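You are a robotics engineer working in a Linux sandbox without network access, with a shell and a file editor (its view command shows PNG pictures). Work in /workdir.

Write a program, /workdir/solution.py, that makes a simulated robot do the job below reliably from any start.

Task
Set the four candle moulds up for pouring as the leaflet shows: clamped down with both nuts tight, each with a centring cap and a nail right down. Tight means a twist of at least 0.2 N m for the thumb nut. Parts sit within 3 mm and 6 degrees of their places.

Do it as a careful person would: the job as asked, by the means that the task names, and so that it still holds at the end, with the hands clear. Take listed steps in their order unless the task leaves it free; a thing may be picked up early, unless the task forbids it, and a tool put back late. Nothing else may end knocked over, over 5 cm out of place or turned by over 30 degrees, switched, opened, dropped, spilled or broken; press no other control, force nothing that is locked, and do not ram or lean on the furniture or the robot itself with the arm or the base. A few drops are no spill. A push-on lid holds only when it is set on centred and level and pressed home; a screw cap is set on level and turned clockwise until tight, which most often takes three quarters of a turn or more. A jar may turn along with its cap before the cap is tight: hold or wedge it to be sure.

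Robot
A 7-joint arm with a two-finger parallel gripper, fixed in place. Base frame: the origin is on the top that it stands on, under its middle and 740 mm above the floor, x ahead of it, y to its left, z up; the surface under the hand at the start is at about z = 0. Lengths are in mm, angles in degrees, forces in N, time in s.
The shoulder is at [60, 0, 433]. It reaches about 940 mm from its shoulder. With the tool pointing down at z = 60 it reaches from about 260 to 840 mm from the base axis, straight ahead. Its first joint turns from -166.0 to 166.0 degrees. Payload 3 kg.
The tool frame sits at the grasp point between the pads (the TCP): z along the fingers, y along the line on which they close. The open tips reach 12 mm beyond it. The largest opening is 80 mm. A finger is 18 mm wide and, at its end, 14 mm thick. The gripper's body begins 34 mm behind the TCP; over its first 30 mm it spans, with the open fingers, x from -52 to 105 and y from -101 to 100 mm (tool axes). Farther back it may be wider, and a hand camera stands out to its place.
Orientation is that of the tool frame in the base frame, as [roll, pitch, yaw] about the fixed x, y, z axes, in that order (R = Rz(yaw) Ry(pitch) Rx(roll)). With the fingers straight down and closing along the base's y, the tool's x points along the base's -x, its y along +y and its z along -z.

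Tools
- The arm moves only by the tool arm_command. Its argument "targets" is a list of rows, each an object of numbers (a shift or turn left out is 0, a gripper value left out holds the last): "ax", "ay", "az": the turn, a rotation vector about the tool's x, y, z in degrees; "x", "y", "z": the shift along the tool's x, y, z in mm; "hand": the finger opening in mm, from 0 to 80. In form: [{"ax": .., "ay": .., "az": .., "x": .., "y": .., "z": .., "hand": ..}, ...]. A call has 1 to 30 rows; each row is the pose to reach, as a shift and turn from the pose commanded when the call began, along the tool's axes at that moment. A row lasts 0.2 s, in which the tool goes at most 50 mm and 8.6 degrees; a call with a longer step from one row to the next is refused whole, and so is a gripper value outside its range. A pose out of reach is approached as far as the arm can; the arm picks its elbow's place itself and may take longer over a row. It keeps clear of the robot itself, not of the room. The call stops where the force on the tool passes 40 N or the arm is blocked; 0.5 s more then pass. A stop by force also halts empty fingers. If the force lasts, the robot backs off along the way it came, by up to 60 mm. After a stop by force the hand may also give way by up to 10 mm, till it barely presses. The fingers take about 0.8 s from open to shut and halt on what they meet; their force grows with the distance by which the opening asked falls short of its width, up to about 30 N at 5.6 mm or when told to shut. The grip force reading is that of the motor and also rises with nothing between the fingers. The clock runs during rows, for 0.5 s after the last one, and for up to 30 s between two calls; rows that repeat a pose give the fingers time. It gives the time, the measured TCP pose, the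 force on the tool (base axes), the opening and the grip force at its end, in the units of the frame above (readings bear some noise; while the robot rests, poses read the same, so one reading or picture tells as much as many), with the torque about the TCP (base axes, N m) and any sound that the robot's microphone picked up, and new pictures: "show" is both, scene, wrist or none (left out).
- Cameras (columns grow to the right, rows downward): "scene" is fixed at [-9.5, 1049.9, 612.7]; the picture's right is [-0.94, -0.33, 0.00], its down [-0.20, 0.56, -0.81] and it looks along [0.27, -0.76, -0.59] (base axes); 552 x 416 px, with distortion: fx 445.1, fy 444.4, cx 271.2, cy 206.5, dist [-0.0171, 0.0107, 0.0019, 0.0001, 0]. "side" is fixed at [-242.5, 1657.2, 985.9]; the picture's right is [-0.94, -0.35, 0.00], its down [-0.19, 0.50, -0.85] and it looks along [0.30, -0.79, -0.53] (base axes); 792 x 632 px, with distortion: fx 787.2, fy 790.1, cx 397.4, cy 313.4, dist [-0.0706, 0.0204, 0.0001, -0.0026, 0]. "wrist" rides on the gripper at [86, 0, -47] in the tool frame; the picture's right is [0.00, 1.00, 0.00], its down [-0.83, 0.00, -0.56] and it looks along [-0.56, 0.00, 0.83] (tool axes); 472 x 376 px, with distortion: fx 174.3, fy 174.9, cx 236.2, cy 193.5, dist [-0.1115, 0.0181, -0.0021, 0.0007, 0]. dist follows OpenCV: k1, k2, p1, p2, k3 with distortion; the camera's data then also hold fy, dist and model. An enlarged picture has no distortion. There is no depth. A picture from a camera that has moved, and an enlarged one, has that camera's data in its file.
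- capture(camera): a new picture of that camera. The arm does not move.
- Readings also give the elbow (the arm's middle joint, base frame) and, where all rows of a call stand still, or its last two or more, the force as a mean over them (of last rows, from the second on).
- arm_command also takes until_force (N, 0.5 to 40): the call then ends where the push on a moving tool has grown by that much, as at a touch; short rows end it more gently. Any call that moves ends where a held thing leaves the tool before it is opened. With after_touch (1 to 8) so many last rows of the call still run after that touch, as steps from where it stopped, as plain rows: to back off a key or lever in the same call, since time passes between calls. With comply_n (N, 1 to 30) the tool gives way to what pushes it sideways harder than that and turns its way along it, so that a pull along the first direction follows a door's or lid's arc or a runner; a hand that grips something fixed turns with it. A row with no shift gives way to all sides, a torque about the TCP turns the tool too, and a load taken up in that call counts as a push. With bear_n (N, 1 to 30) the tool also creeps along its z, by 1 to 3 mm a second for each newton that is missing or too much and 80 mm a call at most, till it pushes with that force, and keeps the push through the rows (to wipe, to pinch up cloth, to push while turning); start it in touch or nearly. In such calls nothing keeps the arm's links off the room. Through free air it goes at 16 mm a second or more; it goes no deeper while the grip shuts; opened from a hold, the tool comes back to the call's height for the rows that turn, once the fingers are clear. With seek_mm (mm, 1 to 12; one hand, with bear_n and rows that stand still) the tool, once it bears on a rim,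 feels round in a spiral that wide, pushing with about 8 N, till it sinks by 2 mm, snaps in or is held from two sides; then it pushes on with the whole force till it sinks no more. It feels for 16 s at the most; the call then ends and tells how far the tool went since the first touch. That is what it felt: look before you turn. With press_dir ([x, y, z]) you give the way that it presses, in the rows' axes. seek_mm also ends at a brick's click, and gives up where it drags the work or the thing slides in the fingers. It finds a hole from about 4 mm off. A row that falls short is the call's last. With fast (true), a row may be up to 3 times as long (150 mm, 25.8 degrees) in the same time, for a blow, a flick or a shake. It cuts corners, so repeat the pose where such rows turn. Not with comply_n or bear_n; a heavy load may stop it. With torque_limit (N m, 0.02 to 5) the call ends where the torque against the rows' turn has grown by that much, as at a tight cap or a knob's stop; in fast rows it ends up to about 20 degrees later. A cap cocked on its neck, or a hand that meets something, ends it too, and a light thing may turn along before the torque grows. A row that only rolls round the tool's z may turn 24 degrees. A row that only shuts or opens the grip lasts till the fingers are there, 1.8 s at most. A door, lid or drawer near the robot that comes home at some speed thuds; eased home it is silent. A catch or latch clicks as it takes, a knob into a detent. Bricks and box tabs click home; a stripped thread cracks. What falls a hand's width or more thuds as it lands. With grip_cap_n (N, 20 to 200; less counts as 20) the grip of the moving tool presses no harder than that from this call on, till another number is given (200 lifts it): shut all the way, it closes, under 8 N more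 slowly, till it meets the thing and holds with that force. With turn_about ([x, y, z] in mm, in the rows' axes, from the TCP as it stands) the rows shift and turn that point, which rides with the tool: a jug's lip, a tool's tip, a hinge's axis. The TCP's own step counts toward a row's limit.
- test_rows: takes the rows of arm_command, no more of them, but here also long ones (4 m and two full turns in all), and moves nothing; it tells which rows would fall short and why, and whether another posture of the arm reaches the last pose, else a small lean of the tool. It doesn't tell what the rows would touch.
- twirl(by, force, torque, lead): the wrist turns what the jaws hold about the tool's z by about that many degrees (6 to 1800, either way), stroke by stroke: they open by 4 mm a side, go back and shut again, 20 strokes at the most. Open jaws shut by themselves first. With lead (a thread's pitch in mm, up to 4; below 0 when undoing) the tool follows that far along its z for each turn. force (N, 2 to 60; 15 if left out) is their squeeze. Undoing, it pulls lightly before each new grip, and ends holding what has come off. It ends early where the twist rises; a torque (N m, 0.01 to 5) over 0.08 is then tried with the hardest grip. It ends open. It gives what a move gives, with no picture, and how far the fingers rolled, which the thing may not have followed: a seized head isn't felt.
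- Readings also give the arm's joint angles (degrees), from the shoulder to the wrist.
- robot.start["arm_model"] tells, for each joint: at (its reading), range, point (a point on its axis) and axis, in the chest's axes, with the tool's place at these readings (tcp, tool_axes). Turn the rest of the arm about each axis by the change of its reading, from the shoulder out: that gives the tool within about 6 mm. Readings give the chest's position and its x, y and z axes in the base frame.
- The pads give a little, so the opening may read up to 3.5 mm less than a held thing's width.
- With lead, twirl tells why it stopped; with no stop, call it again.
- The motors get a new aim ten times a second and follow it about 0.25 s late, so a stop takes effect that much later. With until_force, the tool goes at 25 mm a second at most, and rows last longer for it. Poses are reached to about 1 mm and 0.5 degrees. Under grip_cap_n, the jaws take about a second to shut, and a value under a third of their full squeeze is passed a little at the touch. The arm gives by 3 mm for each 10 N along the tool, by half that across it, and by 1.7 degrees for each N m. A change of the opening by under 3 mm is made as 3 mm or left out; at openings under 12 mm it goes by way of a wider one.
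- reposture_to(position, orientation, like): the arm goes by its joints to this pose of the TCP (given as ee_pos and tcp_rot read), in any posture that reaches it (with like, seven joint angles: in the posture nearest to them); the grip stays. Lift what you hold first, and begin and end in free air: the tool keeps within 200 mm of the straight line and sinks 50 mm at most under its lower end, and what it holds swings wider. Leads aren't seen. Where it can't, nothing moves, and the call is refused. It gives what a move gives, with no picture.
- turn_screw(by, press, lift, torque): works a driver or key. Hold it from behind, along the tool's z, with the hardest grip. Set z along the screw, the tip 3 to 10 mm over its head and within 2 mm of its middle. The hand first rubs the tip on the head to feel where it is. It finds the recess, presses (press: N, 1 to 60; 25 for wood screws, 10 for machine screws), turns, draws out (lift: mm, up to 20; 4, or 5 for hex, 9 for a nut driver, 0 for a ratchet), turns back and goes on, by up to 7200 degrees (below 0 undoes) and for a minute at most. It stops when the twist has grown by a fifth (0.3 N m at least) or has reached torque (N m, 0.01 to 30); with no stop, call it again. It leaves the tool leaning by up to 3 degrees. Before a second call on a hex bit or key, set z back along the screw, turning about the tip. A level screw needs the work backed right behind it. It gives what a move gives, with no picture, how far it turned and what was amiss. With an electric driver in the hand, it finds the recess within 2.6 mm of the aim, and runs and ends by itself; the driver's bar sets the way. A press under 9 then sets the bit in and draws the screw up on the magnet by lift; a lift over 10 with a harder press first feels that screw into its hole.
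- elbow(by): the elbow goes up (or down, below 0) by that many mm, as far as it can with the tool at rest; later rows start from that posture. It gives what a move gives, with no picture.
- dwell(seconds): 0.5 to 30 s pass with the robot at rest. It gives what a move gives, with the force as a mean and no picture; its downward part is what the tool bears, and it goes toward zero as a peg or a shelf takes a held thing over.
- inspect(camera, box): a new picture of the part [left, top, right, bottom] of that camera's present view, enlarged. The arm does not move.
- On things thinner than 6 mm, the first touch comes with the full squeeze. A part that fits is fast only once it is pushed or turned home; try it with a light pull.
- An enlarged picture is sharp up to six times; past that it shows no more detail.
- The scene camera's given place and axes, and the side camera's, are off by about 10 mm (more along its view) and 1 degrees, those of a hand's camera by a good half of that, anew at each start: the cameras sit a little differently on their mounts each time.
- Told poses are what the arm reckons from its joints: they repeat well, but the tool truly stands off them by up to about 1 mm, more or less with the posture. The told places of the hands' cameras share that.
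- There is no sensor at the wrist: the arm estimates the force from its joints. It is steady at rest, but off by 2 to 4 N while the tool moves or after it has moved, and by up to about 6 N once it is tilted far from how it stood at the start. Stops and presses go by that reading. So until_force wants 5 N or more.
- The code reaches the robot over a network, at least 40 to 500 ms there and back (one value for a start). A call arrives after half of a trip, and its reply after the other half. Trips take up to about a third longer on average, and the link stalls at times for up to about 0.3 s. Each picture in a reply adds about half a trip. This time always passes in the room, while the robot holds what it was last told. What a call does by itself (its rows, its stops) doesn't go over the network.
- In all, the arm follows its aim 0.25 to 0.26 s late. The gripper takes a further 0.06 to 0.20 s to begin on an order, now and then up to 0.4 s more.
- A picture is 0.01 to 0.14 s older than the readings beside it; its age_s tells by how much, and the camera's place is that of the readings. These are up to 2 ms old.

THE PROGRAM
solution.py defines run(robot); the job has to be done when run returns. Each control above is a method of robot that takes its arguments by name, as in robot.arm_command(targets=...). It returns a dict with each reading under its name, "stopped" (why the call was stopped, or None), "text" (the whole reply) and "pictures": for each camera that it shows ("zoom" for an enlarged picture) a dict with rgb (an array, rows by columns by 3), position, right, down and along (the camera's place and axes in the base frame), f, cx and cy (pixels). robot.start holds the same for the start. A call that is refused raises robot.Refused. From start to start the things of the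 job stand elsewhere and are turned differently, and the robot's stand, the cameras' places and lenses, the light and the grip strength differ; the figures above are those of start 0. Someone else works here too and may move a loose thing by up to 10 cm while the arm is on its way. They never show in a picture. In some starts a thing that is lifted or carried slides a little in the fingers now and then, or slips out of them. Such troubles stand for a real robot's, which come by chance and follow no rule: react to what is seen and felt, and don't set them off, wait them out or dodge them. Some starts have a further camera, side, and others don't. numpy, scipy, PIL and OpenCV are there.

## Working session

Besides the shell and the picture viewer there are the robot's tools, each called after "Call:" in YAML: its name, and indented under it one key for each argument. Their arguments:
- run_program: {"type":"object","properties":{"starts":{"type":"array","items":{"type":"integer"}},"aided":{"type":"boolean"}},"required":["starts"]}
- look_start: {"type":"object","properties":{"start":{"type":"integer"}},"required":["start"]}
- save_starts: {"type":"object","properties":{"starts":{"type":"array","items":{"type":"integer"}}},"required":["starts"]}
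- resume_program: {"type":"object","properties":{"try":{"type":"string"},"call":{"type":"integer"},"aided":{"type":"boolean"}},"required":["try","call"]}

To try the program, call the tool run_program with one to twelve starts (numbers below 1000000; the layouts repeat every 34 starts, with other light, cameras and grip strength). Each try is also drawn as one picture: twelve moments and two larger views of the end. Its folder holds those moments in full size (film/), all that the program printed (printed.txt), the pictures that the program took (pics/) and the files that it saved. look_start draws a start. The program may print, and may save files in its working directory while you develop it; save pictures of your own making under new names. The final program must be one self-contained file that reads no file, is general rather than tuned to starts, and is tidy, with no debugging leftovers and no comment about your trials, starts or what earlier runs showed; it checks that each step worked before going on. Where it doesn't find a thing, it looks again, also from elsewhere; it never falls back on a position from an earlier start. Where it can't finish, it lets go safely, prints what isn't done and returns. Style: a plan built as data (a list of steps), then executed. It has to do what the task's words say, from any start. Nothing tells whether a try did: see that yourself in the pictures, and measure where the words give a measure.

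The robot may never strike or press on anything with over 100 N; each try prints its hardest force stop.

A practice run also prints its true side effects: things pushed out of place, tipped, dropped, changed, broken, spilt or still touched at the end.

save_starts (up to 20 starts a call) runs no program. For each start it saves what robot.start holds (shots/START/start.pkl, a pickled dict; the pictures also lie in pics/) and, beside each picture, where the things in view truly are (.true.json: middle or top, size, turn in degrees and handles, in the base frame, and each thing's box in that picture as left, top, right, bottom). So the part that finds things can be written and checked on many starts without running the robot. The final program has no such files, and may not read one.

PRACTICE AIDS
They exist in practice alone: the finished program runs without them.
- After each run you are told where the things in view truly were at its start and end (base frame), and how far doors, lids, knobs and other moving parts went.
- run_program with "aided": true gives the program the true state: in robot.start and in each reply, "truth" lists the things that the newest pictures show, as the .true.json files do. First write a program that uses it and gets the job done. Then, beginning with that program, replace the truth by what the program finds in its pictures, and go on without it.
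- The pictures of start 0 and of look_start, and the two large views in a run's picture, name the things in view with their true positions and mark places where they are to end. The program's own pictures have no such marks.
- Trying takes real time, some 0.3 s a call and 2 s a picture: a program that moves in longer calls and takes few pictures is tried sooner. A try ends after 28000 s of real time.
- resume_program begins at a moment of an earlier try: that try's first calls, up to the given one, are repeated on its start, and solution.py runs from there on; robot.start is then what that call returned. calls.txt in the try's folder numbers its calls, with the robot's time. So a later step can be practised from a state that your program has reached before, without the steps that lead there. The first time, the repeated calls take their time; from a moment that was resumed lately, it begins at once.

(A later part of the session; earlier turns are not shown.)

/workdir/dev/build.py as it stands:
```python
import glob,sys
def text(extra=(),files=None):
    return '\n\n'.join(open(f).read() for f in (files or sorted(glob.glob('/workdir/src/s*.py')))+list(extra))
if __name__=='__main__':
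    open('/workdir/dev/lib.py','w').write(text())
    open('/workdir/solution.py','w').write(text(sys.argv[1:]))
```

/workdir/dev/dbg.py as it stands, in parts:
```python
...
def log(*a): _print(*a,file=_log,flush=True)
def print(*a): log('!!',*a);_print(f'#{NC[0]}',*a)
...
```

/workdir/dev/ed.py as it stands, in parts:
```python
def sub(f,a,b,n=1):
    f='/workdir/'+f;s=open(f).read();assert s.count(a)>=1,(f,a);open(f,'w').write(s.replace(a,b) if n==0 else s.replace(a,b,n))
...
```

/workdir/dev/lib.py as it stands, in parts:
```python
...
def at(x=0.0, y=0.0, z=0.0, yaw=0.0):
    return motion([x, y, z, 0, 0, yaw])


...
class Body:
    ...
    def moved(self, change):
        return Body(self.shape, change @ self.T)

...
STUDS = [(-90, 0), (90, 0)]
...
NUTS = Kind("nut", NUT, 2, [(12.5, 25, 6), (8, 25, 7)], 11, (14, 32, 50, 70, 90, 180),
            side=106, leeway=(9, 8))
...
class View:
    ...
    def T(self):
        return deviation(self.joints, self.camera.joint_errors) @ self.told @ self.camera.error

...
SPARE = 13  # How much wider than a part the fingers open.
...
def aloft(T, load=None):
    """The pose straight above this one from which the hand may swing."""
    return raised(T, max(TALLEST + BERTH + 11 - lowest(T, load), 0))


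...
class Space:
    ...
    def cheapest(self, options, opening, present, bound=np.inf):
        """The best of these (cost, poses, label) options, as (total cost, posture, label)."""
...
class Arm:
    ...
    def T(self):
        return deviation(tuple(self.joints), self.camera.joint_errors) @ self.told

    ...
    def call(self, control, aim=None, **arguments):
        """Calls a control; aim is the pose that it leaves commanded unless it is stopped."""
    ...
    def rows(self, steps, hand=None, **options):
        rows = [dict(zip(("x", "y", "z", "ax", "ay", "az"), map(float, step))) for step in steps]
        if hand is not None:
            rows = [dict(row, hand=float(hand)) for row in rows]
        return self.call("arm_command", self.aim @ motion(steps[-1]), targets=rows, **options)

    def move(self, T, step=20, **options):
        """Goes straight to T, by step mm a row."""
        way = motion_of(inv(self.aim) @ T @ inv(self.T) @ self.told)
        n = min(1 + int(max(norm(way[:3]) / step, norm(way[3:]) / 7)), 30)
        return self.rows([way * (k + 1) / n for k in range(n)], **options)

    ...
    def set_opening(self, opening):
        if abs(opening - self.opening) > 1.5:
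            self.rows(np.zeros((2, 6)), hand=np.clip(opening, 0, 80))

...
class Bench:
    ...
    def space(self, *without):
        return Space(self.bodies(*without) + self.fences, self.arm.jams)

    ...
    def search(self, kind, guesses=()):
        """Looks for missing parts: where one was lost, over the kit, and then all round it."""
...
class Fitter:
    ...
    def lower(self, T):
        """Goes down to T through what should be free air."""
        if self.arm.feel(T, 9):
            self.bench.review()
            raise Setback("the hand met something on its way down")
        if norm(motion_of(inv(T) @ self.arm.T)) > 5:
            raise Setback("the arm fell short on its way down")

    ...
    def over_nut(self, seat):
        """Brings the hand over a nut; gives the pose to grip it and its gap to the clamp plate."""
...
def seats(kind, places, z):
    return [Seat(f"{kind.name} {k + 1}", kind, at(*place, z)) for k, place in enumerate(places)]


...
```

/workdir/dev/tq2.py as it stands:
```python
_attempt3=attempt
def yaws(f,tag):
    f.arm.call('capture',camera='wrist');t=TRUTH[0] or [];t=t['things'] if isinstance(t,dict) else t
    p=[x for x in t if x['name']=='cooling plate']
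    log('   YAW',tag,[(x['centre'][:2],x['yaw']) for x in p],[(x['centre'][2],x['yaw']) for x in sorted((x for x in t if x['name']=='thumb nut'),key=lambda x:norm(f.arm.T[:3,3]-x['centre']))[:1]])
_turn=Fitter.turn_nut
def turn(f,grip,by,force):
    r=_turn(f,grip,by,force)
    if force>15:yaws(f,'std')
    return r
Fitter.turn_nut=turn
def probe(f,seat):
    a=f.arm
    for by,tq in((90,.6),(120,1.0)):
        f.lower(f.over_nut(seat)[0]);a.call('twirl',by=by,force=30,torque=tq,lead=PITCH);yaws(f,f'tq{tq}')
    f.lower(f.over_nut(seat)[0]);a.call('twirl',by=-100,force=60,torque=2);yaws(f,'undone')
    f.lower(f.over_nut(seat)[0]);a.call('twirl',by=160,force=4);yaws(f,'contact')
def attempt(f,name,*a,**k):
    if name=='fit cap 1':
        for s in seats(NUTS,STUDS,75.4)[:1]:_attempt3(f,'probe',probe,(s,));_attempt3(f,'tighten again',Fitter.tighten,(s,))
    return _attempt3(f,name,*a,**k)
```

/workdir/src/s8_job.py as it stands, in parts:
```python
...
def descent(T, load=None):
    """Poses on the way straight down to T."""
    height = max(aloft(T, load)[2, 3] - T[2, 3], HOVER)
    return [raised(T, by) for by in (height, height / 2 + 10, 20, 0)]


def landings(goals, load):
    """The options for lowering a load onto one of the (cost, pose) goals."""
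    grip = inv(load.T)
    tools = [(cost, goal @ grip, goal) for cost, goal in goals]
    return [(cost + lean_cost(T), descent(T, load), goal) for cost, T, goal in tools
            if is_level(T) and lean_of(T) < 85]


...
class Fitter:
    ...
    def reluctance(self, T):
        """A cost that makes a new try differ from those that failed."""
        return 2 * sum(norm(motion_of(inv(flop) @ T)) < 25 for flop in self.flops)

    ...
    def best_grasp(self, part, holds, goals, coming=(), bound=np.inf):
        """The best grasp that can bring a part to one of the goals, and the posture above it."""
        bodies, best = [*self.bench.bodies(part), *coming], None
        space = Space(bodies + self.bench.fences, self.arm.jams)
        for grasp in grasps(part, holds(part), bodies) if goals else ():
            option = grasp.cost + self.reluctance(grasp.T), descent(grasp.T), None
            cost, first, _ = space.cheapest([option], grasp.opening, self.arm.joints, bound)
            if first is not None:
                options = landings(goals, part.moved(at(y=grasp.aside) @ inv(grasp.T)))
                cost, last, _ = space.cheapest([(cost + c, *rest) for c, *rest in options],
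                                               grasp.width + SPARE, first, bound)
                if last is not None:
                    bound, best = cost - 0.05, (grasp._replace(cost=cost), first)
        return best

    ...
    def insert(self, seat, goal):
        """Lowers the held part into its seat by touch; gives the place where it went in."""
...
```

```bash
cd /workdir && cat > /tmp/e.py <<'E'
import sys;sys.path.insert(0,'/workdir/dev')
from ed import *
f='src/s8_job.py'
sub(f,'''            option = grasp.cost + self.reluctance(grasp.T), descent(grasp.T), None
''','''            load = part.moved(at(y=grasp.aside) @ inv(grasp.T))
            way = [*descent(grasp.T), aloft(grasp.T, load)]
            option = grasp.cost + self.reluctance(grasp.T), way, None
''')
sub(f,'''                options = landings(goals, part.moved(at(y=grasp.aside) @ inv(grasp.T)))
                cost, last, _ = space.cheapest([(cost + c, *rest) for c, *rest in options],
                                               grasp.width + SPARE, first, bound)
''','''                options = [(cost + more, *rest) for more, *rest in landings(goals, load)]
                cost, last, _ = space.cheapest(options, grasp.width + SPARE, first, bound)
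''')
E
python3 /tmp/e.py; python3 dev/build.py dev/dbg.py dev/tq2.py; export OMP_NUM_THREADS=1 OPENBLAS_NUM_THREADS=1; (timeout 570 python3 dev/mock.py 7 11 > /tmp/o1 2>&1 & timeout 570 python3 dev/mock.py 15 21 > /tmp/o2 2>&1; wait); cat /tmp/o1 /tmp/o2 | cut -c1-300
```

```text
7 mo15 mo8 mo15 mo15(4) ca55s13?(9) ca45?(5) nu15 nu35 ca25 ca15 ca45(6) ca55(6) na15 | < 1 home:145> 67 3127 173s
11 mo35w(6) mo15 mo15 mo35w(4) ca55s26?(12) ca55?(8) cl15 nu12(4) ca35 ca25 ca35 ca45(5) na35(6) na15 na15 na8 | < 2 down:121><n nut 2:121><n nut 2:121><n nut 2:121><n nut 2:121>< 1 home:150>< 2 home:147>< 3 home:146> 65 4050 281s
15 mo15 mo8 mo15 mo25w(5) ca55?(7) caX? nu45(6) nu45(5) ca25 ca55s26(10) ca55(6) ca55(7) na15 | < 1 home:145> 63 3108 199s
21 mo15 mo8 mo15(4) mo35w(5) caX? ca55?(8) nu45(5) ca15 ca25 ca45(7) ca25(9) na15 | <t cap 4:147><t cap 4:147><t cap 4:151>< 1 home:145> 70 3671 200s
```

Call:
run_program:
  starts: [152,154,158,159,160,161,162,164,166,167,168,169]
  aided: true

```text
start 152: the program ran to its end; ended at 399 s after 184 calls; force stops 0; side effects: none; picture: runs/025_start152/film.png
truly, at the start (base frame, mm): cooling plate middle [253.0, 263.0, 43.0], turned -96.0 degrees; single mould middle [317.0, 90.0, 43.0], turned -92.0 degrees; centring cap middle [222.0, 92.0, 21.0], turned -92.0 degrees; long nail middle [274.0, 588.0, 59.0], turned -90.0 degrees; single mould middle [315.0, 8.0, 43.0], turned -92.0 degrees; centring cap middle [220.0, 10.0, 21.0], turned -92.0 degrees; long nail middle [274.0, 543.0, 59.0], turned -90.0 degrees; single mould middle [431.0, 92.0, 43.0], turned 28.0 degrees; centring cap middle [218.0, -72.0, 21.0], turned -92.0 degrees; long nail middle [274.0, 498.0, 59.0], turned -90.0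 degrees; single mould middle [410.0, 5.0, 43.0], turned -92.0 degrees; centring cap middle [313.0, -74.0, 21.0], turned -92.0 degrees; long nail middle [274.0, 453.0, 59.0], turned -90.0 degrees; clamp plate middle [382.0, 520.0, 25.0], turned -90.0 degrees; thumb nut middle [211.0, 567.0, 17.0], turned -97.0 degrees; thumb nut middle [237.0, 424.0, 17.0], turned 84.0 degrees
truly, at the end (base frame, mm): cooling plate middle [253.0, 263.0, 43.0], turned -96.0 degrees; single mould middle [220.0, 303.0, 44.0], turned -82.0 degrees; centring cap middle [346.0, -4.0, 21.0], turned -120.0 degrees; long nail middle [274.0, 588.0, 59.0], turned -90.0 degrees; single mould middle [294.0, 296.0, 44.0], turned -48.0 degrees; centring cap middle [220.0, 10.0, 21.0], turned -92.0 degrees; long nail middle [274.0, 543.0, 59.0], turned -90.0 degrees; single mould middle [212.0, 230.0, 44.0], turned 64.0 degrees; centring cap middle [218.0, -72.0, 21.0], turned -92.0 degrees; long nail middle [274.0, 498.0, 59.0], turned -90.0 degrees; single mould middle [286.0, 223.0, 44.0], turned -40.0 degrees; centring cap middle [313.0, -74.0, 21.0], turned -92.0 degrees; long nail middle [274.0, 453.0, 59.0], turned -90.0 degrees; clamp plate middle [253.0, 263.0, 78.0], turned -96.0 degrees; thumb nut middle [244.0, 174.0, 83.0], turned 142.0 degrees; thumb nut middle [237.0, 424.0, 17.0], turned 84.0 degrees
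#183 fit nut 2: no nut was found that the hand can take
#183 fit nut 2: no nut was found that the hand can take
#183 fit nut 2: no nut was found that the hand can take
#183 fit nut 2: no nut was found that the hand can take
#183 fit nut 2: no nut was found that the hand can take
#183 fit nut 2: no nut was found that the hand can take
#183 fit nut 2: no nut was found that the hand can take
#183 fit nut 2: no nut was found that the hand can take
#183 fit nut 2: no nut was found that the hand can take
#183 fit nut 2: no nut was found that the hand can take
#183 fit nut 2: no nut was found that the hand can take
#183 fit nut 2: no nut was found that the hand can take
#184 Not done: fit nut 2, run nut 2 down, run nut 1 down, tighten nut 1, tighten nut 2, tighten nut 1, tighten nut 2, fit cap 1, fit cap 2, fit cap 3, fit cap 4, fit nail 1, fit nail 2, fit nail 3, fit nail 4, press nail 1 home, press nail 2 home, press nail 3 home, press nail 4 home, check the set-up

start 154: the program ran to its end; ended at 1401 s after 497 calls; force stops 0; side effects: none; picture: runs/025_start154/film.png
truly, at the start (base frame, mm): cooling plate middle [239.0, 264.0, 43.0], turned -82.0 degrees; single mould middle [315.0, 90.0, 43.0], turned -161.0 degrees; centring cap middle [218.0, 76.0, 21.0], turned -89.0 degrees; long nail middle [274.0, 588.0, 59.0], turned -90.0 degrees; single mould middle [315.0, -4.0, 43.0], turned -89.0 degrees; centring cap middle [220.0, -6.0, 21.0], turned -89.0 degrees; long nail middle [274.0, 543.0, 59.0], turned -90.0 degrees; single mould middle [408.0, 81.0, 43.0], turned -89.0 degrees; centring cap middle [222.0, -88.0, 21.0], turned -89.0 degrees; long nail middle [274.0, 498.0, 59.0], turned -90.0 degrees; single mould middle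 [410.0, -1.0, 43.0], turned -89.0 degrees; centring cap middle [317.0, -86.0, 21.0], turned -89.0 degrees; long nail middle [274.0, 453.0, 59.0], turned -90.0 degrees; clamp plate middle [382.0, 520.0, 25.0], turned -90.0 degrees; thumb nut middle [172.0, 590.0, 12.0], turned 79.0 degrees; thumb nut middle [195.0, 470.0, 17.0], turned 111.0 degrees
truly, at the end (base frame, mm): cooling plate middle [234.0, 263.0, 43.0], turned -85.0 degrees; single mould middle [194.0, 297.0, 44.0], turned -159.0 degrees; centring cap middle [194.0, 297.0, 83.0], turned 94.0 degrees; long nail middle [201.0, 223.0, 64.0], turned -58.0 degrees; single mould middle [268.0, 303.0, 44.0], turned -39.0 degrees; centring cap middle [268.0, 303.0, 83.0], turned -85.0 degrees; long nail middle [274.0, 229.0, 64.0], turned -139.0 degrees; single mould middle [200.0, 223.0, 44.0], turned -73.0 degrees; centring cap middle [274.0, 229.0, 82.0], turned -85.0 degrees; long nail middle [193.0, 297.0, 64.0], turned -123.0 degrees; single mould middle [274.0, 229.0, 44.0], turned -53.0 degrees; centring cap middle [201.0, 223.0, 83.0], turned -86.0 degrees; long nail middle [268.0, 303.0, 64.0], turned -123.0 degrees; clamp plate middle [235.0, 262.0, 78.0], turned -85.0 degrees; thumb nut middle [226.0, 352.0, 76.0], turned 40.0 degrees; thumb nut middle [242.0, 173.0, 76.0], turned -62.0 degrees
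#497 The moulds are ready for pouring.

start 158: the program ran to its end; ended at 1679 s after 547 calls; force stops 0; side effects: none; picture: runs/025_start158/film.png
truly, at the start (base frame, mm): cooling plate middle [247.0, 257.0, 43.0], turned -102.0 degrees; single mould middle [302.0, 81.0, 43.0], turned -88.0 degrees; centring cap middle [207.0, 78.0, 21.0], turned -88.0 degrees; long nail middle [273.0, 583.0, 59.0], turned -90.0 degrees; single mould middle [304.0, -1.0, 43.0], turned -88.0 degrees; centring cap middle [209.0, -4.0, 21.0], turned -88.0 degrees; long nail middle [273.0, 538.0, 59.0], turned -90.0 degrees; single mould middle [397.0, 83.0, 43.0], turned -88.0 degrees; centring cap middle [212.0, -86.0, 21.0], turned -88.0 degrees; long nail middle [273.0, 493.0, 59.0], turned -90.0 degrees; single mould middle [378.0, 6.0, 43.0], turned -71.0 degrees; centring cap middle [307.0, -83.0, 21.0], turned -88.0 degrees; long nail middle [273.0, 448.0, 59.0], turned -90.0 degrees; clamp plate middle [381.0, 515.0, 25.0], turned -90.0 degrees; thumb nut middle [221.0, 581.0, 17.0], turned -145.0 degrees; thumb nut middle [194.0, 430.0, 17.0], turned 161.0 degrees
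truly, at the end (base frame, mm): cooling plate middle [240.0, 256.0, 43.0], turned -106.0 degrees; single mould middle [214.0, 302.0, 44.0], turned -74.0 degrees; centring cap middle [194.0, 230.0, 83.0], turned 75.0 degrees; long nail middle [193.0, 230.0, 64.0], turned -20.0 degrees; single mould middle [285.0, 281.0, 44.0], turned -38.0 degrees; centring cap middle [285.0, 281.0, 83.0], turned -105.0 degrees; long nail middle [266.0, 210.0, 64.0], turned -44.0 degrees; single mould middle [194.0, 231.0, 44.0], turned -92.0 degrees; centring cap middle [213.0, 302.0, 83.0], turned -106.0 degrees; long nail middle [213.0, 302.0, 64.0], turned -58.0 degrees; single mould middle [265.0, 211.0, 44.0], turned -44.0 degrees; centring cap middle [266.0, 210.0, 82.0], turned -105.0 degrees; long nail middle [285.0, 281.0, 64.0], turned -75.0 degrees; clamp plate middle [240.0, 256.0, 78.0], turned -106.0 degrees; thumb nut middle [215.0, 170.0, 76.0], turned 47.0 degrees; thumb nut middle [264.0, 343.0, 76.0], turned -153.0 degrees
#49 fit mould 1: the mould has left the fingers
#547 The moulds are ready for pouring.

start 159: the program ran to its end; ended at 1408 s after 491 calls; force stops 0; side effects: none; picture: runs/025_start159/film.png
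truly, at the start (base frame, mm): cooling plate middle [245.0, 257.0, 43.0], turned -92.0 degrees; single mould middle [315.0, 82.0, 43.0], turned -90.0 degrees; centring cap middle [220.0, 82.0, 21.0], turned -90.0 degrees; long nail middle [274.0, 588.0, 59.0], turned -90.0 degrees; single mould middle [333.0, 2.0, 43.0], turned 50.0 degrees; centring cap middle [220.0, 0.0, 21.0], turned -90.0 degrees; long nail middle [274.0, 543.0, 59.0], turned -90.0 degrees; single mould middle [410.0, 82.0, 43.0], turned -90.0 degrees; centring cap middle [220.0, -82.0, 21.0], turned -90.0 degrees; long nail middle [274.0, 498.0, 59.0], turned -90.0 degrees; single mould middle [410.0, 0.0, 43.0], turned -90.0 degrees; centring cap middle [347.0, -80.0, 21.0], turned -163.0 degrees; long nail middle [274.0, 453.0, 59.0], turned -90.0 degrees; clamp plate middle [382.0, 520.0, 25.0], turned -90.0 degrees; thumb nut middle [239.0, 551.0, 17.0], turned 1.0 degrees; thumb nut middle [206.0, 432.0, 17.0], turned 167.0 degrees
truly, at the end (base frame, mm): cooling plate middle [238.0, 255.0, 43.0], turned -96.0 degrees; single mould middle [278.0, 288.0, 44.0], turned -85.0 degrees; centring cap middle [205.0, 296.0, 82.0], turned 94.0 degrees; long nail middle [197.0, 222.0, 64.0], turned -36.0 degrees; single mould middle [205.0, 296.0, 44.0], turned 91.0 degrees; centring cap middle [278.0, 289.0, 83.0], turned -95.0 degrees; long nail middle [271.0, 215.0, 64.0], turned -80.0 degrees; single mould middle [198.0, 222.0, 44.0], turned -36.0 degrees; centring cap middle [271.0, 214.0, 83.0], turned -95.0 degrees; long nail middle [205.0, 296.0, 64.0], turned -80.0 degrees; single mould middle [271.0, 215.0, 44.0], turned -50.0 degrees; centring cap middle [197.0, 222.0, 83.0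], turned -94.0 degrees; long nail middle [278.0, 289.0, 64.0], turned -88.0 degrees; clamp plate middle [238.0, 255.0, 78.0], turned -96.0 degrees; thumb nut middle [229.0, 166.0, 76.0], turned -126.0 degrees; thumb nut middle [247.0, 345.0, 76.0], turned 87.0 degrees
#491 The moulds are ready for pouring.

start 160: the program ran to its end; ended at 1675 s after 597 calls; force stops 0; side effects: none; picture: runs/025_start160/film.png
truly, at the start (base frame, mm): cooling plate middle [256.0, 262.0, 43.0], turned -100.0 degrees; single mould middle [319.0, 80.0, 43.0], turned -92.0 degrees; centring cap middle [224.0, 84.0, 21.0], turned -92.0 degrees; long nail middle [274.0, 588.0, 59.0], turned -90.0 degrees; single mould middle [316.0, -2.0, 43.0], turned -92.0 degrees; centring cap middle [221.0, 2.0, 21.0], turned -92.0 degrees; long nail middle [274.0, 543.0, 59.0], turned -90.0 degrees; single mould middle [414.0, 77.0, 43.0], turned -92.0 degrees; centring cap middle [218.0, -80.0, 21.0], turned -92.0 degrees; long nail middle [274.0, 498.0, 59.0], turned -90.0 degrees; single mould middle [411.0, -5.0, 43.0], turned -92.0 degrees; centring cap middle [313.0, -84.0, 21.0], turned -92.0 degrees; long nail middle [274.0, 453.0, 59.0], turned -90.0 degrees; clamp plate middle [382.0, 520.0, 25.0], turned -90.0 degrees; thumb nut middle [165.0, 592.0, 13.0], turned -98.0 degrees; thumb nut middle [212.0, 475.0, 17.0], turned -90.0 degrees
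truly, at the end (base frame, mm): cooling plate middle [248.0, 261.0, 43.0], turned -104.0 degrees; single mould middle [221.0, 306.0, 44.0], turned -80.0 degrees; centring cap middle [203.0, 234.0, 82.0], turned -103.0 degrees; long nail middle [203.0, 234.0, 64.0], turned -22.0 degrees; single mould middle [293.0, 289.0, 44.0], turned -45.0 degrees; centring cap middle [292.0, 289.0, 83.0], turned -104.0 degrees; long nail middle [275.0, 216.0, 64.0], turned -65.0 degrees; single mould middle [204.0, 234.0, 44.0], turned -77.0 degrees; centring cap middle [222.0, 306.0, 83.0], turned -104.0 degrees; long nail middle [222.0, 305.0, 64.0], turned -126.0 degrees; single mould middle [275.0, 216.0, 44.0], turned -18.0 degrees; centring cap middle [275.0, 217.0, 82.0], turned -103.0 degrees; long nail middle [292.0, 289.0, 64.0], turned -129.0 degrees; clamp plate middle [249.0, 261.0, 78.0], turned -104.0 degrees; thumb nut middle [269.0, 349.0, 76.0], turned -168.0 degrees; thumb nut middle [227.0, 174.0, 76.0], turned 24.0 degrees
#72 fit mould 2: the mould has left the fingers
#126 fit mould 3: the fingers didn't close on the mould
#142 fit mould 3: the mould isn't where it was
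#597 The moulds are ready for pouring.

start 161: the program ran to its end; ended at 1693 s after 560 calls; force stops 0; side effects: none; picture: runs/025_start161/film.png
truly, at the start (base frame, mm): cooling plate middle [242.0, 202.0, 43.0], turned -81.0 degrees; single mould middle [315.0, 32.0, 43.0], turned -90.0 degrees; centring cap middle [220.0, 32.0, 21.0], turned -90.0 degrees; long nail middle [274.0, 538.0, 59.0], turned -90.0 degrees; single mould middle [315.0, -50.0, 43.0], turned -90.0 degrees; centring cap middle [220.0, -50.0, 21.0], turned -90.0 degrees; long nail middle [274.0, 493.0, 59.0], turned -90.0 degrees; single mould middle [410.0, 32.0, 43.0], turned -90.0 degrees; centring cap middle [220.0, -132.0, 21.0], turned -90.0 degrees; long nail middle [274.0, 448.0, 59.0], turned -90.0 degrees; single mould middle [410.0, -50.0, 43.0], turned -90.0 degrees; centring cap middle [315.0, -132.0, 21.0], turned -90.0 degrees; long nail middle [274.0, 403.0, 59.0], turned -90.0 degrees; clamp plate middle [382.0, 470.0, 25.0], turned -90.0 degrees; thumb nut middle [232.0, 552.0, 17.0], turned 65.0 degrees; thumb nut middle [191.0, 421.0, 17.0], turned 119.0 degrees
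truly, at the end (base frame, mm): cooling plate middle [236.0, 202.0, 43.0], turned -83.0 degrees; single mould middle [269.0, 244.0, 44.0], turned -54.0 degrees; centring cap middle [268.0, 244.0, 83.0], turned -83.0 degrees; long nail middle [205.0, 161.0, 64.0], turned -55.0 degrees; single mould middle [278.0, 170.0, 44.0], turned -52.0 degrees; centring cap middle [278.0, 169.0, 83.0], turned -83.0 degrees; long nail middle [195.0, 234.0, 64.0], turned -23.0 degrees; single mould middle [195.0, 234.0, 44.0], turned -80.0 degrees; centring cap middle [195.0, 234.0, 83.0], turned -84.0 degrees; long nail middle [278.0, 169.0, 64.0], turned -67.0 degrees; single mould middle [205.0, 161.0, 44.0], turned 69.0 degrees; centring cap middle [205.0, 161.0, 82.0], turned -92.0 degrees; long nail middle [268.0, 243.0, 64.0], turned -75.0 degrees; clamp plate middle [237.0, 202.0, 78.0], turned 97.0 degrees; thumb nut middle [247.0, 113.0, 76.0], turned -62.0 degrees; thumb nut middle [225.0, 292.0, 76.0], turned 67.0 degrees
#560 The moulds are ready for pouring.

start 162: the program ran to its end; ended at 3192 s after 1122 calls; force stops 0; side effects: none; picture: runs/025_start162/film.png
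truly, at the start (base frame, mm): cooling plate middle [415.0, 81.0, 43.0], turned -133.0 degrees; single mould middle [338.0, -83.0, 43.0], turned -133.0 degrees; centring cap middle [269.0, -19.0, 21.0], turned -133.0 degrees; long nail middle [681.0, 293.0, 59.0], turned -135.0 degrees; single mould middle [283.0, -144.0, 43.0], turned -133.0 degrees; centring cap middle [213.0, -79.0, 21.0], turned -133.0 degrees; long nail middle [649.0, 261.0, 59.0], turned -135.0 degrees; single mould middle [423.0, -151.0, 43.0], turned -22.0 degrees; centring cap middle [157.0, -140.0, 21.0], turned -133.0 degrees; long nail middle [617.0, 229.0, 59.0], turned -135.0 degrees; single mould middle [353.0, -208.0, 43.0], turned -133.0 degrees; centring cap middle [227.0, -204.0, 21.0], turned -133.0 degrees; long nail middle [585.0, 197.0, 59.0], turned -135.0 degrees; clamp plate middle [709.0, 168.0, 25.0], turned -135.0 degrees; thumb nut middle [623.0, 334.0, 17.0], turned 96.0 degrees; thumb nut middle [570.0, 236.0, 17.0], turned 26.0 degrees
truly, at the end (base frame, mm): cooling plate middle [409.0, 83.0, 43.0], turned -135.0 degrees; single mould middle [409.0, 135.0, 44.0], turned -99.0 degrees; centring cap middle [410.0, 30.0, 82.0], turned -135.0 degrees; long nail middle [357.0, 83.0, 64.0], turned -92.0 degrees; single mould middle [461.0, 83.0, 44.0], turned -58.0 degrees; centring cap middle [409.0, 135.0, 83.0], turned -136.0 degrees; long nail middle [410.0, 30.0, 64.0], turned -104.0 degrees; single mould middle [357.0, 83.0, 44.0], turned 4.0 degrees; centring cap middle [462.0, 83.0, 83.0], turned -136.0 degrees; long nail middle [409.0, 135.0, 64.0], turned -98.0 degrees; single mould middle [409.0, 31.0, 44.0], turned -85.0 degrees; centring cap middle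 [357.0, 83.0, 82.0], turned -136.0 degrees; long nail middle [461.0, 83.0, 64.0], turned -135.0 degrees; clamp plate middle [409.0, 82.0, 78.0], turned -135.0 degrees; thumb nut middle [346.0, 19.0, 76.0], turned -67.0 degrees; thumb nut middle [472.0, 147.0, 76.0], turned 32.0 degrees
#418 fit cap 4: the cap isn't seen where it was let go
#451 fit cap 4: the cap isn't seen where it was let go
#543 fit cap 4: the cap won't sit in its place
#610 fit cap 4: the cap has left the fingers
#702 fit cap 4: the cap won't sit in its place
#769 fit cap 4: the cap has left the fingers
#823 fit cap 4: the cap has left the fingers
#915 fit cap 4: the cap won't sit in its place
#990 fit cap 4: the cap won't sit in its place
#997 fit cap 4: the cap has left the fingers
#1122 The moulds are ready for pouring.

start 164: the program ran to its end; ended at 1516 s after 587 calls; force stops 0; side effects: none; picture: runs/025_start164/film.png
truly, at the start (base frame, mm): cooling plate middle [373.0, 10.0, 43.0], turned -133.0 degrees; single mould middle [292.0, -156.0, 43.0], turned -160.0 degrees; centring cap middle [206.0, -83.0, 21.0], turned -137.0 degrees; long nail middle [610.0, 222.0, 59.0], turned -135.0 degrees; single mould middle [212.0, -209.0, 43.0], turned -137.0 degrees; centring cap middle [147.0, -140.0, 21.0], turned -137.0 degrees; long nail middle [578.0, 190.0, 59.0], turned -135.0 degrees; single mould middle [337.0, -221.0, 43.0], turned -137.0 degrees; centring cap middle [87.0, -196.0, 21.0], turned -137.0 degrees; long nail middle [546.0, 158.0, 59.0], turned -135.0 degrees; single mould middle [277.0, -278.0, 43.0], turned -137.0 degrees; centring cap middle [152.0, -265.0, 21.0], turned -137.0 degrees; long nail middle [514.0, 126.0, 59.0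], turned -135.0 degrees; clamp plate middle [638.0, 97.0, 25.0], turned -135.0 degrees; thumb nut middle [570.0, 274.0, 17.0], turned 145.0 degrees; thumb nut middle [471.0, 155.0, 17.0], turned 79.0 degrees
truly, at the end (base frame, mm): cooling plate middle [369.0, 12.0, 43.0], turned -135.0 degrees; single mould middle [368.0, -41.0, 44.0], turned -116.0 degrees; centring cap middle [316.0, 12.0, 82.0], turned 44.0 degrees; long nail middle [316.0, 12.0, 64.0], turned -71.0 degrees; single mould middle [421.0, 11.0, 44.0], turned -79.0 degrees; centring cap middle [421.0, 12.0, 82.0], turned -136.0 degrees; long nail middle [369.0, 64.0, 64.0], turned 175.0 degrees; single mould middle [316.0, 12.0, 44.0], turned -88.0 degrees; centring cap middle [367.0, -41.0, 82.0], turned -136.0 degrees; long nail middle [367.0, -41.0, 64.0], turned -98.0 degrees; single mould middle [370.0, 64.0, 44.0], turned -110.0 degrees; centring cap middle [369.0, 64.0, 82.0], turned -135.0 degrees; long nail middle [421.0, 11.0, 64.0], turned -144.0 degrees; clamp plate middle [369.0, 11.0, 78.0], turned -136.0 degrees; thumb nut middle [304.0, -51.0, 76.0], turned -65.0 degrees; thumb nut middle [433.0, 75.0, 76.0], turned 87.0 degrees
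#96 fit mould 3: the fingers didn't close on the mould
#112 fit mould 3: the mould isn't where it was
#587 The moulds are ready for pouring.

start 166: the program ran to its end; ended at 1412 s after 576 calls; force stops 0; side effects: none; picture: runs/025_start166/film.png
truly, at the start (base frame, mm): cooling plate middle [260.0, 356.0, 43.0], turned -96.0 degrees; single mould middle [343.0, 177.0, 43.0], turned -61.0 degrees; centring cap middle [220.0, 182.0, 21.0], turned -90.0 degrees; long nail middle [272.0, 702.0, 59.0], turned -89.0 degrees; single mould middle [315.0, 100.0, 43.0], turned -90.0 degrees; centring cap middle [220.0, 100.0, 21.0], turned -90.0 degrees; long nail middle [273.0, 657.0, 59.0], turned -89.0 degrees; single mould middle [428.0, 198.0, 43.0], turned 146.0 degrees; centring cap middle [220.0, 18.0, 21.0], turned -90.0 degrees; long nail middle [274.0, 612.0, 59.0], turned -89.0 degrees; single mould middle [410.0, 100.0, 43.0], turned -90.0 degrees; centring cap middle [315.0, 18.0, 21.0], turned -90.0 degrees; long nail middle [274.0, 567.0, 59.0], turned -89.0 degrees; clamp plate middle [381.0, 635.0, 25.0], turned -89.0 degrees; thumb nut middle [198.0, 678.0, 17.0], turned 95.0 degrees; thumb nut middle [230.0, 562.0, 17.0], turned 155.0 degrees
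truly, at the end (base frame, mm): cooling plate middle [259.0, 355.0, 43.0], turned -96.0 degrees; single mould middle [227.0, 396.0, 44.0], turned -35.0 degrees; centring cap middle [219.0, 322.0, 83.0], turned -95.0 degrees; long nail middle [219.0, 322.0, 64.0], turned -43.0 degrees; single mould middle [300.0, 388.0, 44.0], turned -47.0 degrees; centring cap middle [226.0, 396.0, 83.0], turned -97.0 degrees; long nail middle [292.0, 315.0, 64.0], turned -134.0 degrees; single mould middle [219.0, 322.0, 44.0], turned 178.0 degrees; centring cap middle [300.0, 388.0, 83.0], turned -92.0 degrees; long nail middle [226.0, 396.0, 64.0], turned -134.0 degrees; single mould middle [292.0, 314.0, 44.0], turned -32.0 degrees; centring cap middle [292.0, 315.0, 82.0], turned -98.0 degrees; long nail middle [300.0, 388.0, 64.0], turned -119.0 degrees; clamp plate middle [260.0, 355.0, 78.0], turned -96.0 degrees; thumb nut middle [250.0, 266.0, 76.0], turned 88.0 degrees; thumb nut middle [269.0, 445.0, 76.0], turned 168.0 degrees
#59 fit mould 1: the hand met something on its way down
#75 fit mould 1: the mould isn't where it was
#98 fit mould 1: the mould has left the fingers
#576 The moulds are ready for pouring.

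start 167: the program ran to its end; ended at 1475 s after 517 calls; force stops 0; side effects: none; picture: runs/025_start167/film.png
truly, at the start (base frame, mm): cooling plate middle [276.0, 197.0, 43.0], turned 97.0 degrees; single mould middle [315.0, 32.0, 43.0], turned -90.0 degrees; centring cap middle [220.0, 32.0, 21.0], turned -90.0 degrees; long nail middle [279.0, 529.0, 59.0], turned -91.0 degrees; single mould middle [315.0, -50.0, 43.0], turned -90.0 degrees; centring cap middle [220.0, -50.0, 21.0], turned -90.0 degrees; long nail middle [278.0, 484.0, 59.0], turned -91.0 degrees; single mould middle [410.0, 32.0, 43.0], turned -90.0 degrees; centring cap middle [220.0, -132.0, 21.0], turned -90.0 degrees; long nail middle [277.0, 439.0, 59.0], turned -91.0 degrees; single mould middle [410.0, -50.0, 43.0], turned -90.0 degrees; centring cap middle [301.0, -123.0, 21.0], turned -25.0 degrees; long nail middle [277.0, 394.0, 59.0], turned -91.0 degrees; clamp plate middle [386.0, 458.0, 25.0], turned -91.0 degrees; thumb nut middle [231.0, 508.0, 17.0], turned 173.0 degrees; thumb nut middle [208.0, 377.0, 17.0], turned -155.0 degrees
truly, at the end (base frame, mm): cooling plate middle [272.0, 197.0, 43.0], turned 95.0 degrees; single mould middle [306.0, 238.0, 44.0], turned -42.0 degrees; centring cap middle [306.0, 237.0, 83.0], turned -86.0 degrees; long nail middle [238.0, 157.0, 64.0], turned -69.0 degrees; single mould middle [312.0, 163.0, 44.0], turned -50.0 degrees; centring cap middle [311.0, 163.0, 83.0], turned -85.0 degrees; long nail middle [232.0, 231.0, 64.0], turned -40.0 degrees; single mould middle [232.0, 231.0, 44.0], turned -70.0 degrees; centring cap middle [232.0, 231.0, 83.0], turned -85.0 degrees; long nail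 middle [311.0, 163.0, 64.0], turned -95.0 degrees; single mould middle [238.0, 158.0, 44.0], turned -8.0 degrees; centring cap middle [238.0, 157.0, 82.0], turned 95.0 degrees; long nail middle [306.0, 237.0, 64.0], turned -87.0 degrees; clamp plate middle [272.0, 197.0, 78.0], turned -86.0 degrees; thumb nut middle [279.0, 108.0, 76.0], turned -18.0 degrees; thumb nut middle [264.0, 287.0, 76.0], turned 118.0 degrees
#517 The moulds are ready for pouring.

start 168: the program ran to its end; ended at 1395 s after 517 calls; force stops 0; side effects: none; picture: runs/025_start168/film.png
truly, at the start (base frame, mm): cooling plate middle [224.0, -243.0, 43.0], turned 177.0 degrees; single mould middle [22.0, -301.0, 43.0], turned 74.0 degrees; centring cap middle [30.0, -223.0, 21.0], turned 178.0 degrees; long nail middle [538.0, -274.0, 59.0], turned -180.0 degrees; single mould middle [-56.0, -314.0, 43.0], turned 178.0 degrees; centring cap middle [-52.0, -219.0, 21.0], turned 178.0 degrees; long nail middle [493.0, -274.0, 59.0], turned -180.0 degrees; single mould middle [22.0, -412.0, 43.0], turned 178.0 degrees; centring cap middle [-134.0, -216.0, 21.0], turned 178.0 degrees; long nail middle [448.0, -274.0, 59.0], turned -180.0 degrees; single mould middle [-60.0, -409.0, 43.0], turned 178.0 degrees; centring cap middle [-138.0, -311.0, 21.0], turned 178.0 degrees; long nail middle [403.0, -274.0, 59.0], turned -180.0 degrees; clamp plate middle [470.0, -382.0, 25.0], turned 180.0 degrees; thumb nut middle [505.0, -212.0, 17.0], turned 180.0 degrees; thumb nut middle [418.0, -236.0, 17.0], turned 27.0 degrees
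truly, at the end (base frame, mm): cooling plate middle [225.0, -241.0, 43.0], turned 176.0 degrees; single mould middle [258.0, -280.0, 44.0], turned 88.0 degrees; centring cap middle [259.0, -279.0, 83.0], turned -179.0 degrees; long nail middle [190.0, -201.0, 64.0], turned -156.0 degrees; single mould middle [185.0, -274.0, 44.0], turned -169.0 degrees; centring cap middle [185.0, -274.0, 83.0], turned 175.0 degrees; long nail middle [264.0, -206.0, 64.0], turned -155.0 degrees; single mould middle [264.0, -206.0, 44.0], turned -170.0 degrees; centring cap middle [264.0, -206.0, 82.0], turned 175.0 degrees; long nail middle [185.0, -274.0, 64.0], turned 176.0 degrees; single mould middle [190.0, -201.0, 44.0], turned -94.0 degrees; centring cap middle [190.0, -201.0, 83.0], turned 175.0 degrees; long nail middle [259.0, -279.0, 64.0], turned 152.0 degrees; clamp plate middle [224.0, -239.0, 78.0], turned 176.0 degrees; thumb nut middle [314.0, -247.0, 76.0], turned 47.0 degrees; thumb nut middle [135.0, -234.0, 76.0], turned -123.0 degrees
#517 The moulds are ready for pouring.

start 169: the program ran to its end; ended at 1379 s after 497 calls; force stops 0; side effects: none; picture: runs/025_start169/film.png
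truly, at the start (base frame, mm): cooling plate middle [269.0, -244.0, 43.0], turned 91.0 degrees; single mould middle [97.0, -291.0, 43.0], turned -1.0 degrees; centring cap middle [82.0, -173.0, 21.0], turned 180.0 degrees; long nail middle [589.0, -227.0, 59.0], turned -179.0 degrees; single mould middle [0.0, -267.0, 43.0], turned 180.0 degrees; centring cap middle [0.0, -172.0, 21.0], turned 180.0 degrees; long nail middle [544.0, -228.0, 59.0], turned -179.0 degrees; single mould middle [82.0, -363.0, 43.0], turned 180.0 degrees; centring cap middle [-81.0, -172.0, 21.0], turned 180.0 degrees; long nail middle [499.0, -228.0, 59.0], turned -179.0 degrees; single mould middle [0.0, -362.0, 43.0], turned 180.0 degrees; centring cap middle [-82.0, -267.0, 21.0], turned 180.0 degrees; long nail middle [454.0, -229.0, 59.0], turned -179.0 degrees; clamp plate middle [523.0, -336.0, 25.0], turned -179.0 degrees; thumb nut middle [573.0, -149.0, 17.0], turned -164.0 degrees; thumb nut middle [454.0, -121.0, 8.0], turned -115.0 degrees
truly, at the end (base frame, mm): cooling plate middle [269.0, -243.0, 43.0], turned 90.0 degrees; single mould middle [232.0, -280.0, 44.0], turned 9.0 degrees; centring cap middle [306.0, -280.0, 83.0], turned -89.0 degrees; long nail middle [232.0, -206.0, 64.0], turned -154.0 degrees; single mould middle [306.0, -280.0, 44.0], turned -150.0 degrees; centring cap middle [232.0, -280.0, 83.0], turned -90.0 degrees; long nail middle [306.0, -206.0, 64.0], turned -152.0 degrees; single mould middle [305.0, -206.0, 44.0], turned -134.0 degrees; centring cap middle [306.0, -206.0, 83.0], turned -92.0 degrees; long nail middle [232.0, -280.0, 64.0], turned -179.0 degrees; single mould middle [232.0, -206.0, 44.0], turned -135.0 degrees; centring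 cap middle [232.0, -206.0, 83.0], turned -89.0 degrees; long nail middle [306.0, -280.0, 64.0], turned 153.0 degrees; clamp plate middle [268.0, -243.0, 78.0], turned 90.0 degrees; thumb nut middle [270.0, -333.0, 76.0], turned 134.0 degrees; thumb nut middle [268.0, -153.0, 76.0], turned -23.0 degrees
#497 The moulds are ready for pouring.
```

```bash
cd /workdir && cp -r runs/025_start162/pics my/keep/162; rm -rf my/keep/152 my/keep/154; cat > dev/c11.py <<'E'
import re,glob,sys
for d in sorted(glob.glob(f'/workdir/runs/{sys.argv[1]}_*')):
    out=[];t='';g=0
    for l in open(d+'/log.txt'):
        m=re.search(r' w 2[456]\.\d (\d\d)\.\d',l)
        if m:g=m[1]
        if l.startswith('== ') and ('tighten' in l or 'probe' in l):out.append('|')
        if 'twirl' in l and 'rolled' in l:t=('T' if 'torque asked' in l else 'S'+re.search(r'about 0(\.\d+)',l)[1]+'_' if 'about 0' in l else '-' if "]  ['fing" in l else 'R')+re.search(r'rolled: (-?\d+)',l)[1]
        if 'YAW' in l:
            p,n=eval(l[l.index('['):].replace('] [','],['));out.append(f"{t}:{(n[0][1]-p[0][1])%360:.0f}/{p[0][1]%90:.0f}" if p and n else t+':?')
    print(d[-3:],g,' '.join(out))
E
python3 dev/c11.py 025
```

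```text
152 35 
154 24 | T144:22/5 | T114:128/5 | T176:22/5 | T1:125/5 | -90:22/5 -120:22/5 --100:23/5 -160:23/5 | T1:23/5
158 35 | T348:151/75 | T210:321/75 | -400:151/75 -400:151/75 | T21:312/75 | -90:151/75 -120:151/75 --100:152/75 -160:153/74 | T141:153/74
159 30 | T202:0/85 | T1:182/85 | T131:308/85 | T2:182/85 | -90:308/85 -120:308/85 --100:46/85 -160:338/85 | T21:330/84
160 33 | T184:127/76 | S.38_120:346/76 T63:300/76 | T1:127/76 | T2:296/76 | -90:126/77 -120:127/76 --100:128/76 -160:128/76 | T1:128/76
161 41 | T204:19/7 | -400:162/7 T223:159/7 | T123:19/7 | -400:154/7 T145:150/7 | -90:19/7 -120:19/7 --100:21/7 S.60_50:21/7 | T304:21/7
162 20 | T236:66/46 | T301:174/46 | T245:66/46 | -400:169/46 T352:166/46 | -90:66/46 -120:66/46 --100:67/46 S.50_63:67/46 | -400:68/45 T199:68/45
164 36 | T219:70/45 | T86:236/45 | T144:70/45 | T38:222/45 | -90:70/45 -120:70/45 --100:70/45 -160:70/45 | T339:70/45
166 32 | T368:183/84 | T103:288/84 | T21:183/84 | T56:264/84 | -90:183/84 -120:183/84 --100:183/84 -160:183/84 | T2:184/84
167 36 | T142:247/5 | T123:28/5 | -400:247/5 T39:247/5 | T11:23/5 | -90:247/5 -120:246/5 --100:247/5 S.36_58:247/5 | -400:247/5 -400:247/5
168 43 | T180:226/86 | T168:56/86 | T39:230/86 | T224:49/86 | -90:229/86 -120:229/86 --100:231/86 -160:230/86 | T123:229/86
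169 30 | T211:14/0 | T113:206/0 | T48:17/0 | T23:202/0 | -90:15/0 -120:14/0 --100:106/0 S.42_75:45/0 | T56:27/0
```

```bash
cd /workdir && cat > dev/tq3.py <<'E'
_attempt3=attempt
def nyaw(f):
    f.arm.call('capture',camera='wrist');t=TRUTH[0] or [];t=t['things'] if isinstance(t,dict) else t
    p=[x for x in t if x['name']=='cooling plate'];n=[x for x in t if x['name']=='thumb nut' and norm(f.arm.T[:3,3]-x['centre'])<60]
    return int((n[0]['yaw']-p[0]['yaw'])%360) if p and n else -1
def gauge(f,seat,steps,tag):
    a=f.arm;T=f.over_nut(seat)[0];f.lower(T);out=['y%d'%nyaw(f)]
    for d in steps:
        a.set_opening(0);n=1+abs(d)//4;a.rows([[0,0,0,0,0,d*min((k+1)/n,1)] for k in range(n+2)]);t=a.reading['torque'][2];g=a.reading['grasp_force'];w=a.opening
        a.set_opening(34);out.append('%d:%.2f@%d'%(d,a.reading['torque'][2]-t,nyaw(f)));a.move(T)
    log('   GAUGE',tag,seat.name,'g%d'%g,*out)
def attempt(f,name,step,args,**k):
    if name=='fit cap 1':
        s=seats(NUTS,STUDS,75.4)
        _attempt3(f,'g',gauge,(s[1],[12]*6+[-30]*4+[12]*16,'curve'));_attempt3(f,'g',gauge,(s[0],[12]*2+[-30]*2,'curve'));return False
    r=_attempt3(f,name,step,args,**k)
    if name.startswith('tighten'):_attempt3(f,'g',gauge,(args[0],[4,8],'after'))
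    return r
E
python3 dev/build.py dev/dbg.py dev/tq3.py; cp -r runs/025_start152/pics my/keep/152
```

```text
(no output)
```

Call:
run_program:
  starts: [162,159,168]
  aided: true

```text
start 162: the program ran to its end; ended at 1379 s after 578 calls; force stops 0; side effects: none; picture: runs/026_start162/film.png
truly, at the start (base frame, mm): cooling plate middle [415.0, 81.0, 43.0], turned -133.0 degrees; single mould middle [338.0, -83.0, 43.0], turned -133.0 degrees; centring cap middle [269.0, -19.0, 21.0], turned -133.0 degrees; long nail middle [681.0, 293.0, 59.0], turned -135.0 degrees; single mould middle [283.0, -144.0, 43.0], turned -133.0 degrees; centring cap middle [213.0, -79.0, 21.0], turned -133.0 degrees; long nail middle [649.0, 261.0, 59.0], turned -135.0 degrees; single mould middle [423.0, -151.0, 43.0], turned -22.0 degrees; centring cap middle [157.0, -140.0, 21.0], turned -133.0 degrees; long nail middle [617.0, 229.0, 59.0], turned -135.0 degrees; single mould middle [353.0, -208.0, 43.0], turned -133.0 degrees; centring cap middle [227.0, -204.0, 21.0], turned -133.0 degrees; long nail middle [585.0, 197.0, 59.0], turned -135.0 degrees; clamp plate middle [709.0, 168.0, 25.0], turned -135.0 degrees; thumb nut middle [623.0, 334.0, 17.0], turned 96.0 degrees; thumb nut middle [570.0, 236.0, 17.0], turned 26.0 degrees
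truly, at the end (base frame, mm): cooling plate middle [412.0, 82.0, 43.0], turned -134.0 degrees; single mould middle [411.0, 134.0, 44.0], turned -83.0 degrees; centring cap middle [269.0, -19.0, 21.0], turned -133.0 degrees; long nail middle [681.0, 293.0, 59.0], turned -135.0 degrees; single mould middle [464.0, 82.0, 44.0], turned -83.0 degrees; centring cap middle [213.0, -79.0, 21.0], turned -133.0 degrees; long nail middle [649.0, 261.0, 59.0], turned -135.0 degrees; single mould middle [359.0, 81.0, 44.0], turned -10.0 degrees; centring cap middle [157.0, -140.0, 21.0], turned -133.0 degrees; long nail middle [617.0, 229.0, 59.0], turned -135.0 degrees; single mould middle [412.0, 30.0, 44.0], turned -100.0 degrees; centring cap middle [227.0, -204.0, 21.0], turned -133.0 degrees; long nail middle [585.0, 197.0, 59.0], turned -135.0 degrees; clamp plate middle [412.0, 81.0, 78.0], turned -134.0 degrees; thumb nut middle [349.0, 17.0, 76.0], turned -84.0 degrees; thumb nut middle [474.0, 146.0, 76.0], turned 116.0 degrees
#578 Not done: fit cap 1, fit cap 2, fit cap 3, fit cap 4, fit nail 1, fit nail 2, fit nail 3, fit nail 4, press nail 1 home, press nail 2 home, press nail 3 home, press nail 4 home, check the set-up

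start 159: the program ran to its end; ended at 1297 s after 571 calls; force stops 0; side effects: none; picture: runs/026_start159/film.png
truly, at the start (base frame, mm): cooling plate middle [245.0, 257.0, 43.0], turned -92.0 degrees; single mould middle [315.0, 82.0, 43.0], turned -90.0 degrees; centring cap middle [220.0, 82.0, 21.0], turned -90.0 degrees; long nail middle [274.0, 588.0, 59.0], turned -90.0 degrees; single mould middle [333.0, 2.0, 43.0], turned 50.0 degrees; centring cap middle [220.0, 0.0, 21.0], turned -90.0 degrees; long nail middle [274.0, 543.0, 59.0], turned -90.0 degrees; single mould middle [410.0, 82.0, 43.0], turned -90.0 degrees; centring cap middle [220.0, -82.0, 21.0], turned -90.0 degrees; long nail middle [274.0, 498.0, 59.0], turned -90.0 degrees; single mould middle [410.0, 0.0, 43.0], turned -90.0 degrees; centring cap middle [347.0, -80.0, 21.0], turned -163.0 degrees; long nail middle [274.0, 453.0, 59.0], turned -90.0 degrees; clamp plate middle [382.0, 520.0, 25.0], turned -90.0 degrees; thumb nut middle [239.0, 551.0, 17.0], turned 1.0 degrees; thumb nut middle [206.0, 432.0, 17.0], turned 167.0 degrees
truly, at the end (base frame, mm): cooling plate middle [239.0, 255.0, 43.0], turned -96.0 degrees; single mould middle [279.0, 288.0, 44.0], turned -78.0 degrees; centring cap middle [220.0, 82.0, 21.0], turned -90.0 degrees; long nail middle [274.0, 588.0, 59.0], turned -90.0 degrees; single mould middle [206.0, 296.0, 44.0], turned 106.0 degrees; centring cap middle [220.0, 0.0, 21.0], turned -90.0 degrees; long nail middle [274.0, 543.0, 59.0], turned -90.0 degrees; single mould middle [272.0, 215.0, 44.0], turned -86.0 degrees; centring cap middle [220.0, -82.0, 21.0], turned -90.0 degrees; long nail middle [274.0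, 498.0, 59.0], turned -90.0 degrees; single mould middle [199.0, 223.0, 44.0], turned -36.0 degrees; centring cap middle [347.0, -80.0, 21.0], turned -163.0 degrees; long nail middle [274.0, 453.0, 59.0], turned -90.0 degrees; clamp plate middle [240.0, 256.0, 78.0], turned -96.0 degrees; thumb nut middle [230.0, 166.0, 76.0], turned 139.0 degrees; thumb nut middle [248.0, 345.0, 76.0], turned 170.0 degrees
#57 fit mould 1: the mould isn't where it was
#571 Not done: fit cap 1, fit cap 2, fit cap 3, fit cap 4, fit nail 1, fit nail 2, fit nail 3, fit nail 4, press nail 1 home, press nail 2 home, press nail 3 home, press nail 4 home, check the set-up

start 168: the program ran to its end; ended at 1311 s after 581 calls; force stops 0; side effects: none; picture: runs/026_start168/film.png
truly, at the start (base frame, mm): cooling plate middle [224.0, -243.0, 43.0], turned 177.0 degrees; single mould middle [22.0, -301.0, 43.0], turned 74.0 degrees; centring cap middle [30.0, -223.0, 21.0], turned 178.0 degrees; long nail middle [538.0, -274.0, 59.0], turned -180.0 degrees; single mould middle [-56.0, -314.0, 43.0], turned 178.0 degrees; centring cap middle [-52.0, -219.0, 21.0], turned 178.0 degrees; long nail middle [493.0, -274.0, 59.0], turned -180.0 degrees; single mould middle [22.0, -412.0, 43.0], turned 178.0 degrees; centring cap middle [-134.0, -216.0, 21.0], turned 178.0 degrees; long nail middle [448.0, -274.0, 59.0], turned -180.0 degrees; single mould middle [-60.0, -409.0, 43.0], turned 178.0 degrees; centring cap middle [-138.0, -311.0, 21.0], turned 178.0 degrees; long nail middle [403.0, -274.0, 59.0], turned -180.0 degrees; clamp plate middle [470.0, -382.0, 25.0], turned 180.0 degrees; thumb nut middle [505.0, -212.0, 17.0], turned 180.0 degrees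; thumb nut middle [418.0, -236.0, 17.0], turned 27.0 degrees
truly, at the end (base frame, mm): cooling plate middle [224.0, -241.0, 43.0], turned 176.0 degrees; single mould middle [259.0, -281.0, 44.0], turned 118.0 degrees; centring cap middle [30.0, -223.0, 21.0], turned 178.0 degrees; long nail middle [538.0, -274.0, 59.0], turned -180.0 degrees; single mould middle [184.0, -275.0, 44.0], turned -157.0 degrees; centring cap middle [-52.0, -219.0, 21.0], turned 178.0 degrees; long nail middle [493.0, -274.0, 59.0], turned -180.0 degrees; single mould middle [263.0, -207.0, 44.0], turned -142.0 degrees; centring cap middle [-134.0, -216.0, 21.0], turned 178.0 degrees; long nail middle [448.0, -274.0, 59.0], turned -180.0 degrees; single mould middle [190.0, -202.0, 44.0], turned -94.0 degrees; centring cap middle [-138.0, -311.0, 21.0], turned 178.0 degrees; long nail middle [403.0, -274.0, 59.0], turned -180.0 degrees; clamp plate middle [224.0, -241.0, 78.0], turned 176.0 degrees; thumb nut middle [314.0, -248.0, 76.0], turned 45.0 degrees; thumb nut middle [135.0, -235.0, 76.0], turned -10.0 degrees
#134 fit clamp plate: the clamp plate has left the fingers
#178 fit nut 1: the nut has left the fingers
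#581 Not done: fit cap 1, fit cap 2, fit cap 3, fit cap 4, fit nail 1, fit nail 2, fit nail 3, fit nail 4, press nail 1 home, press nail 2 home, press nail 3 home, press nail 4 home, check the set-up
```

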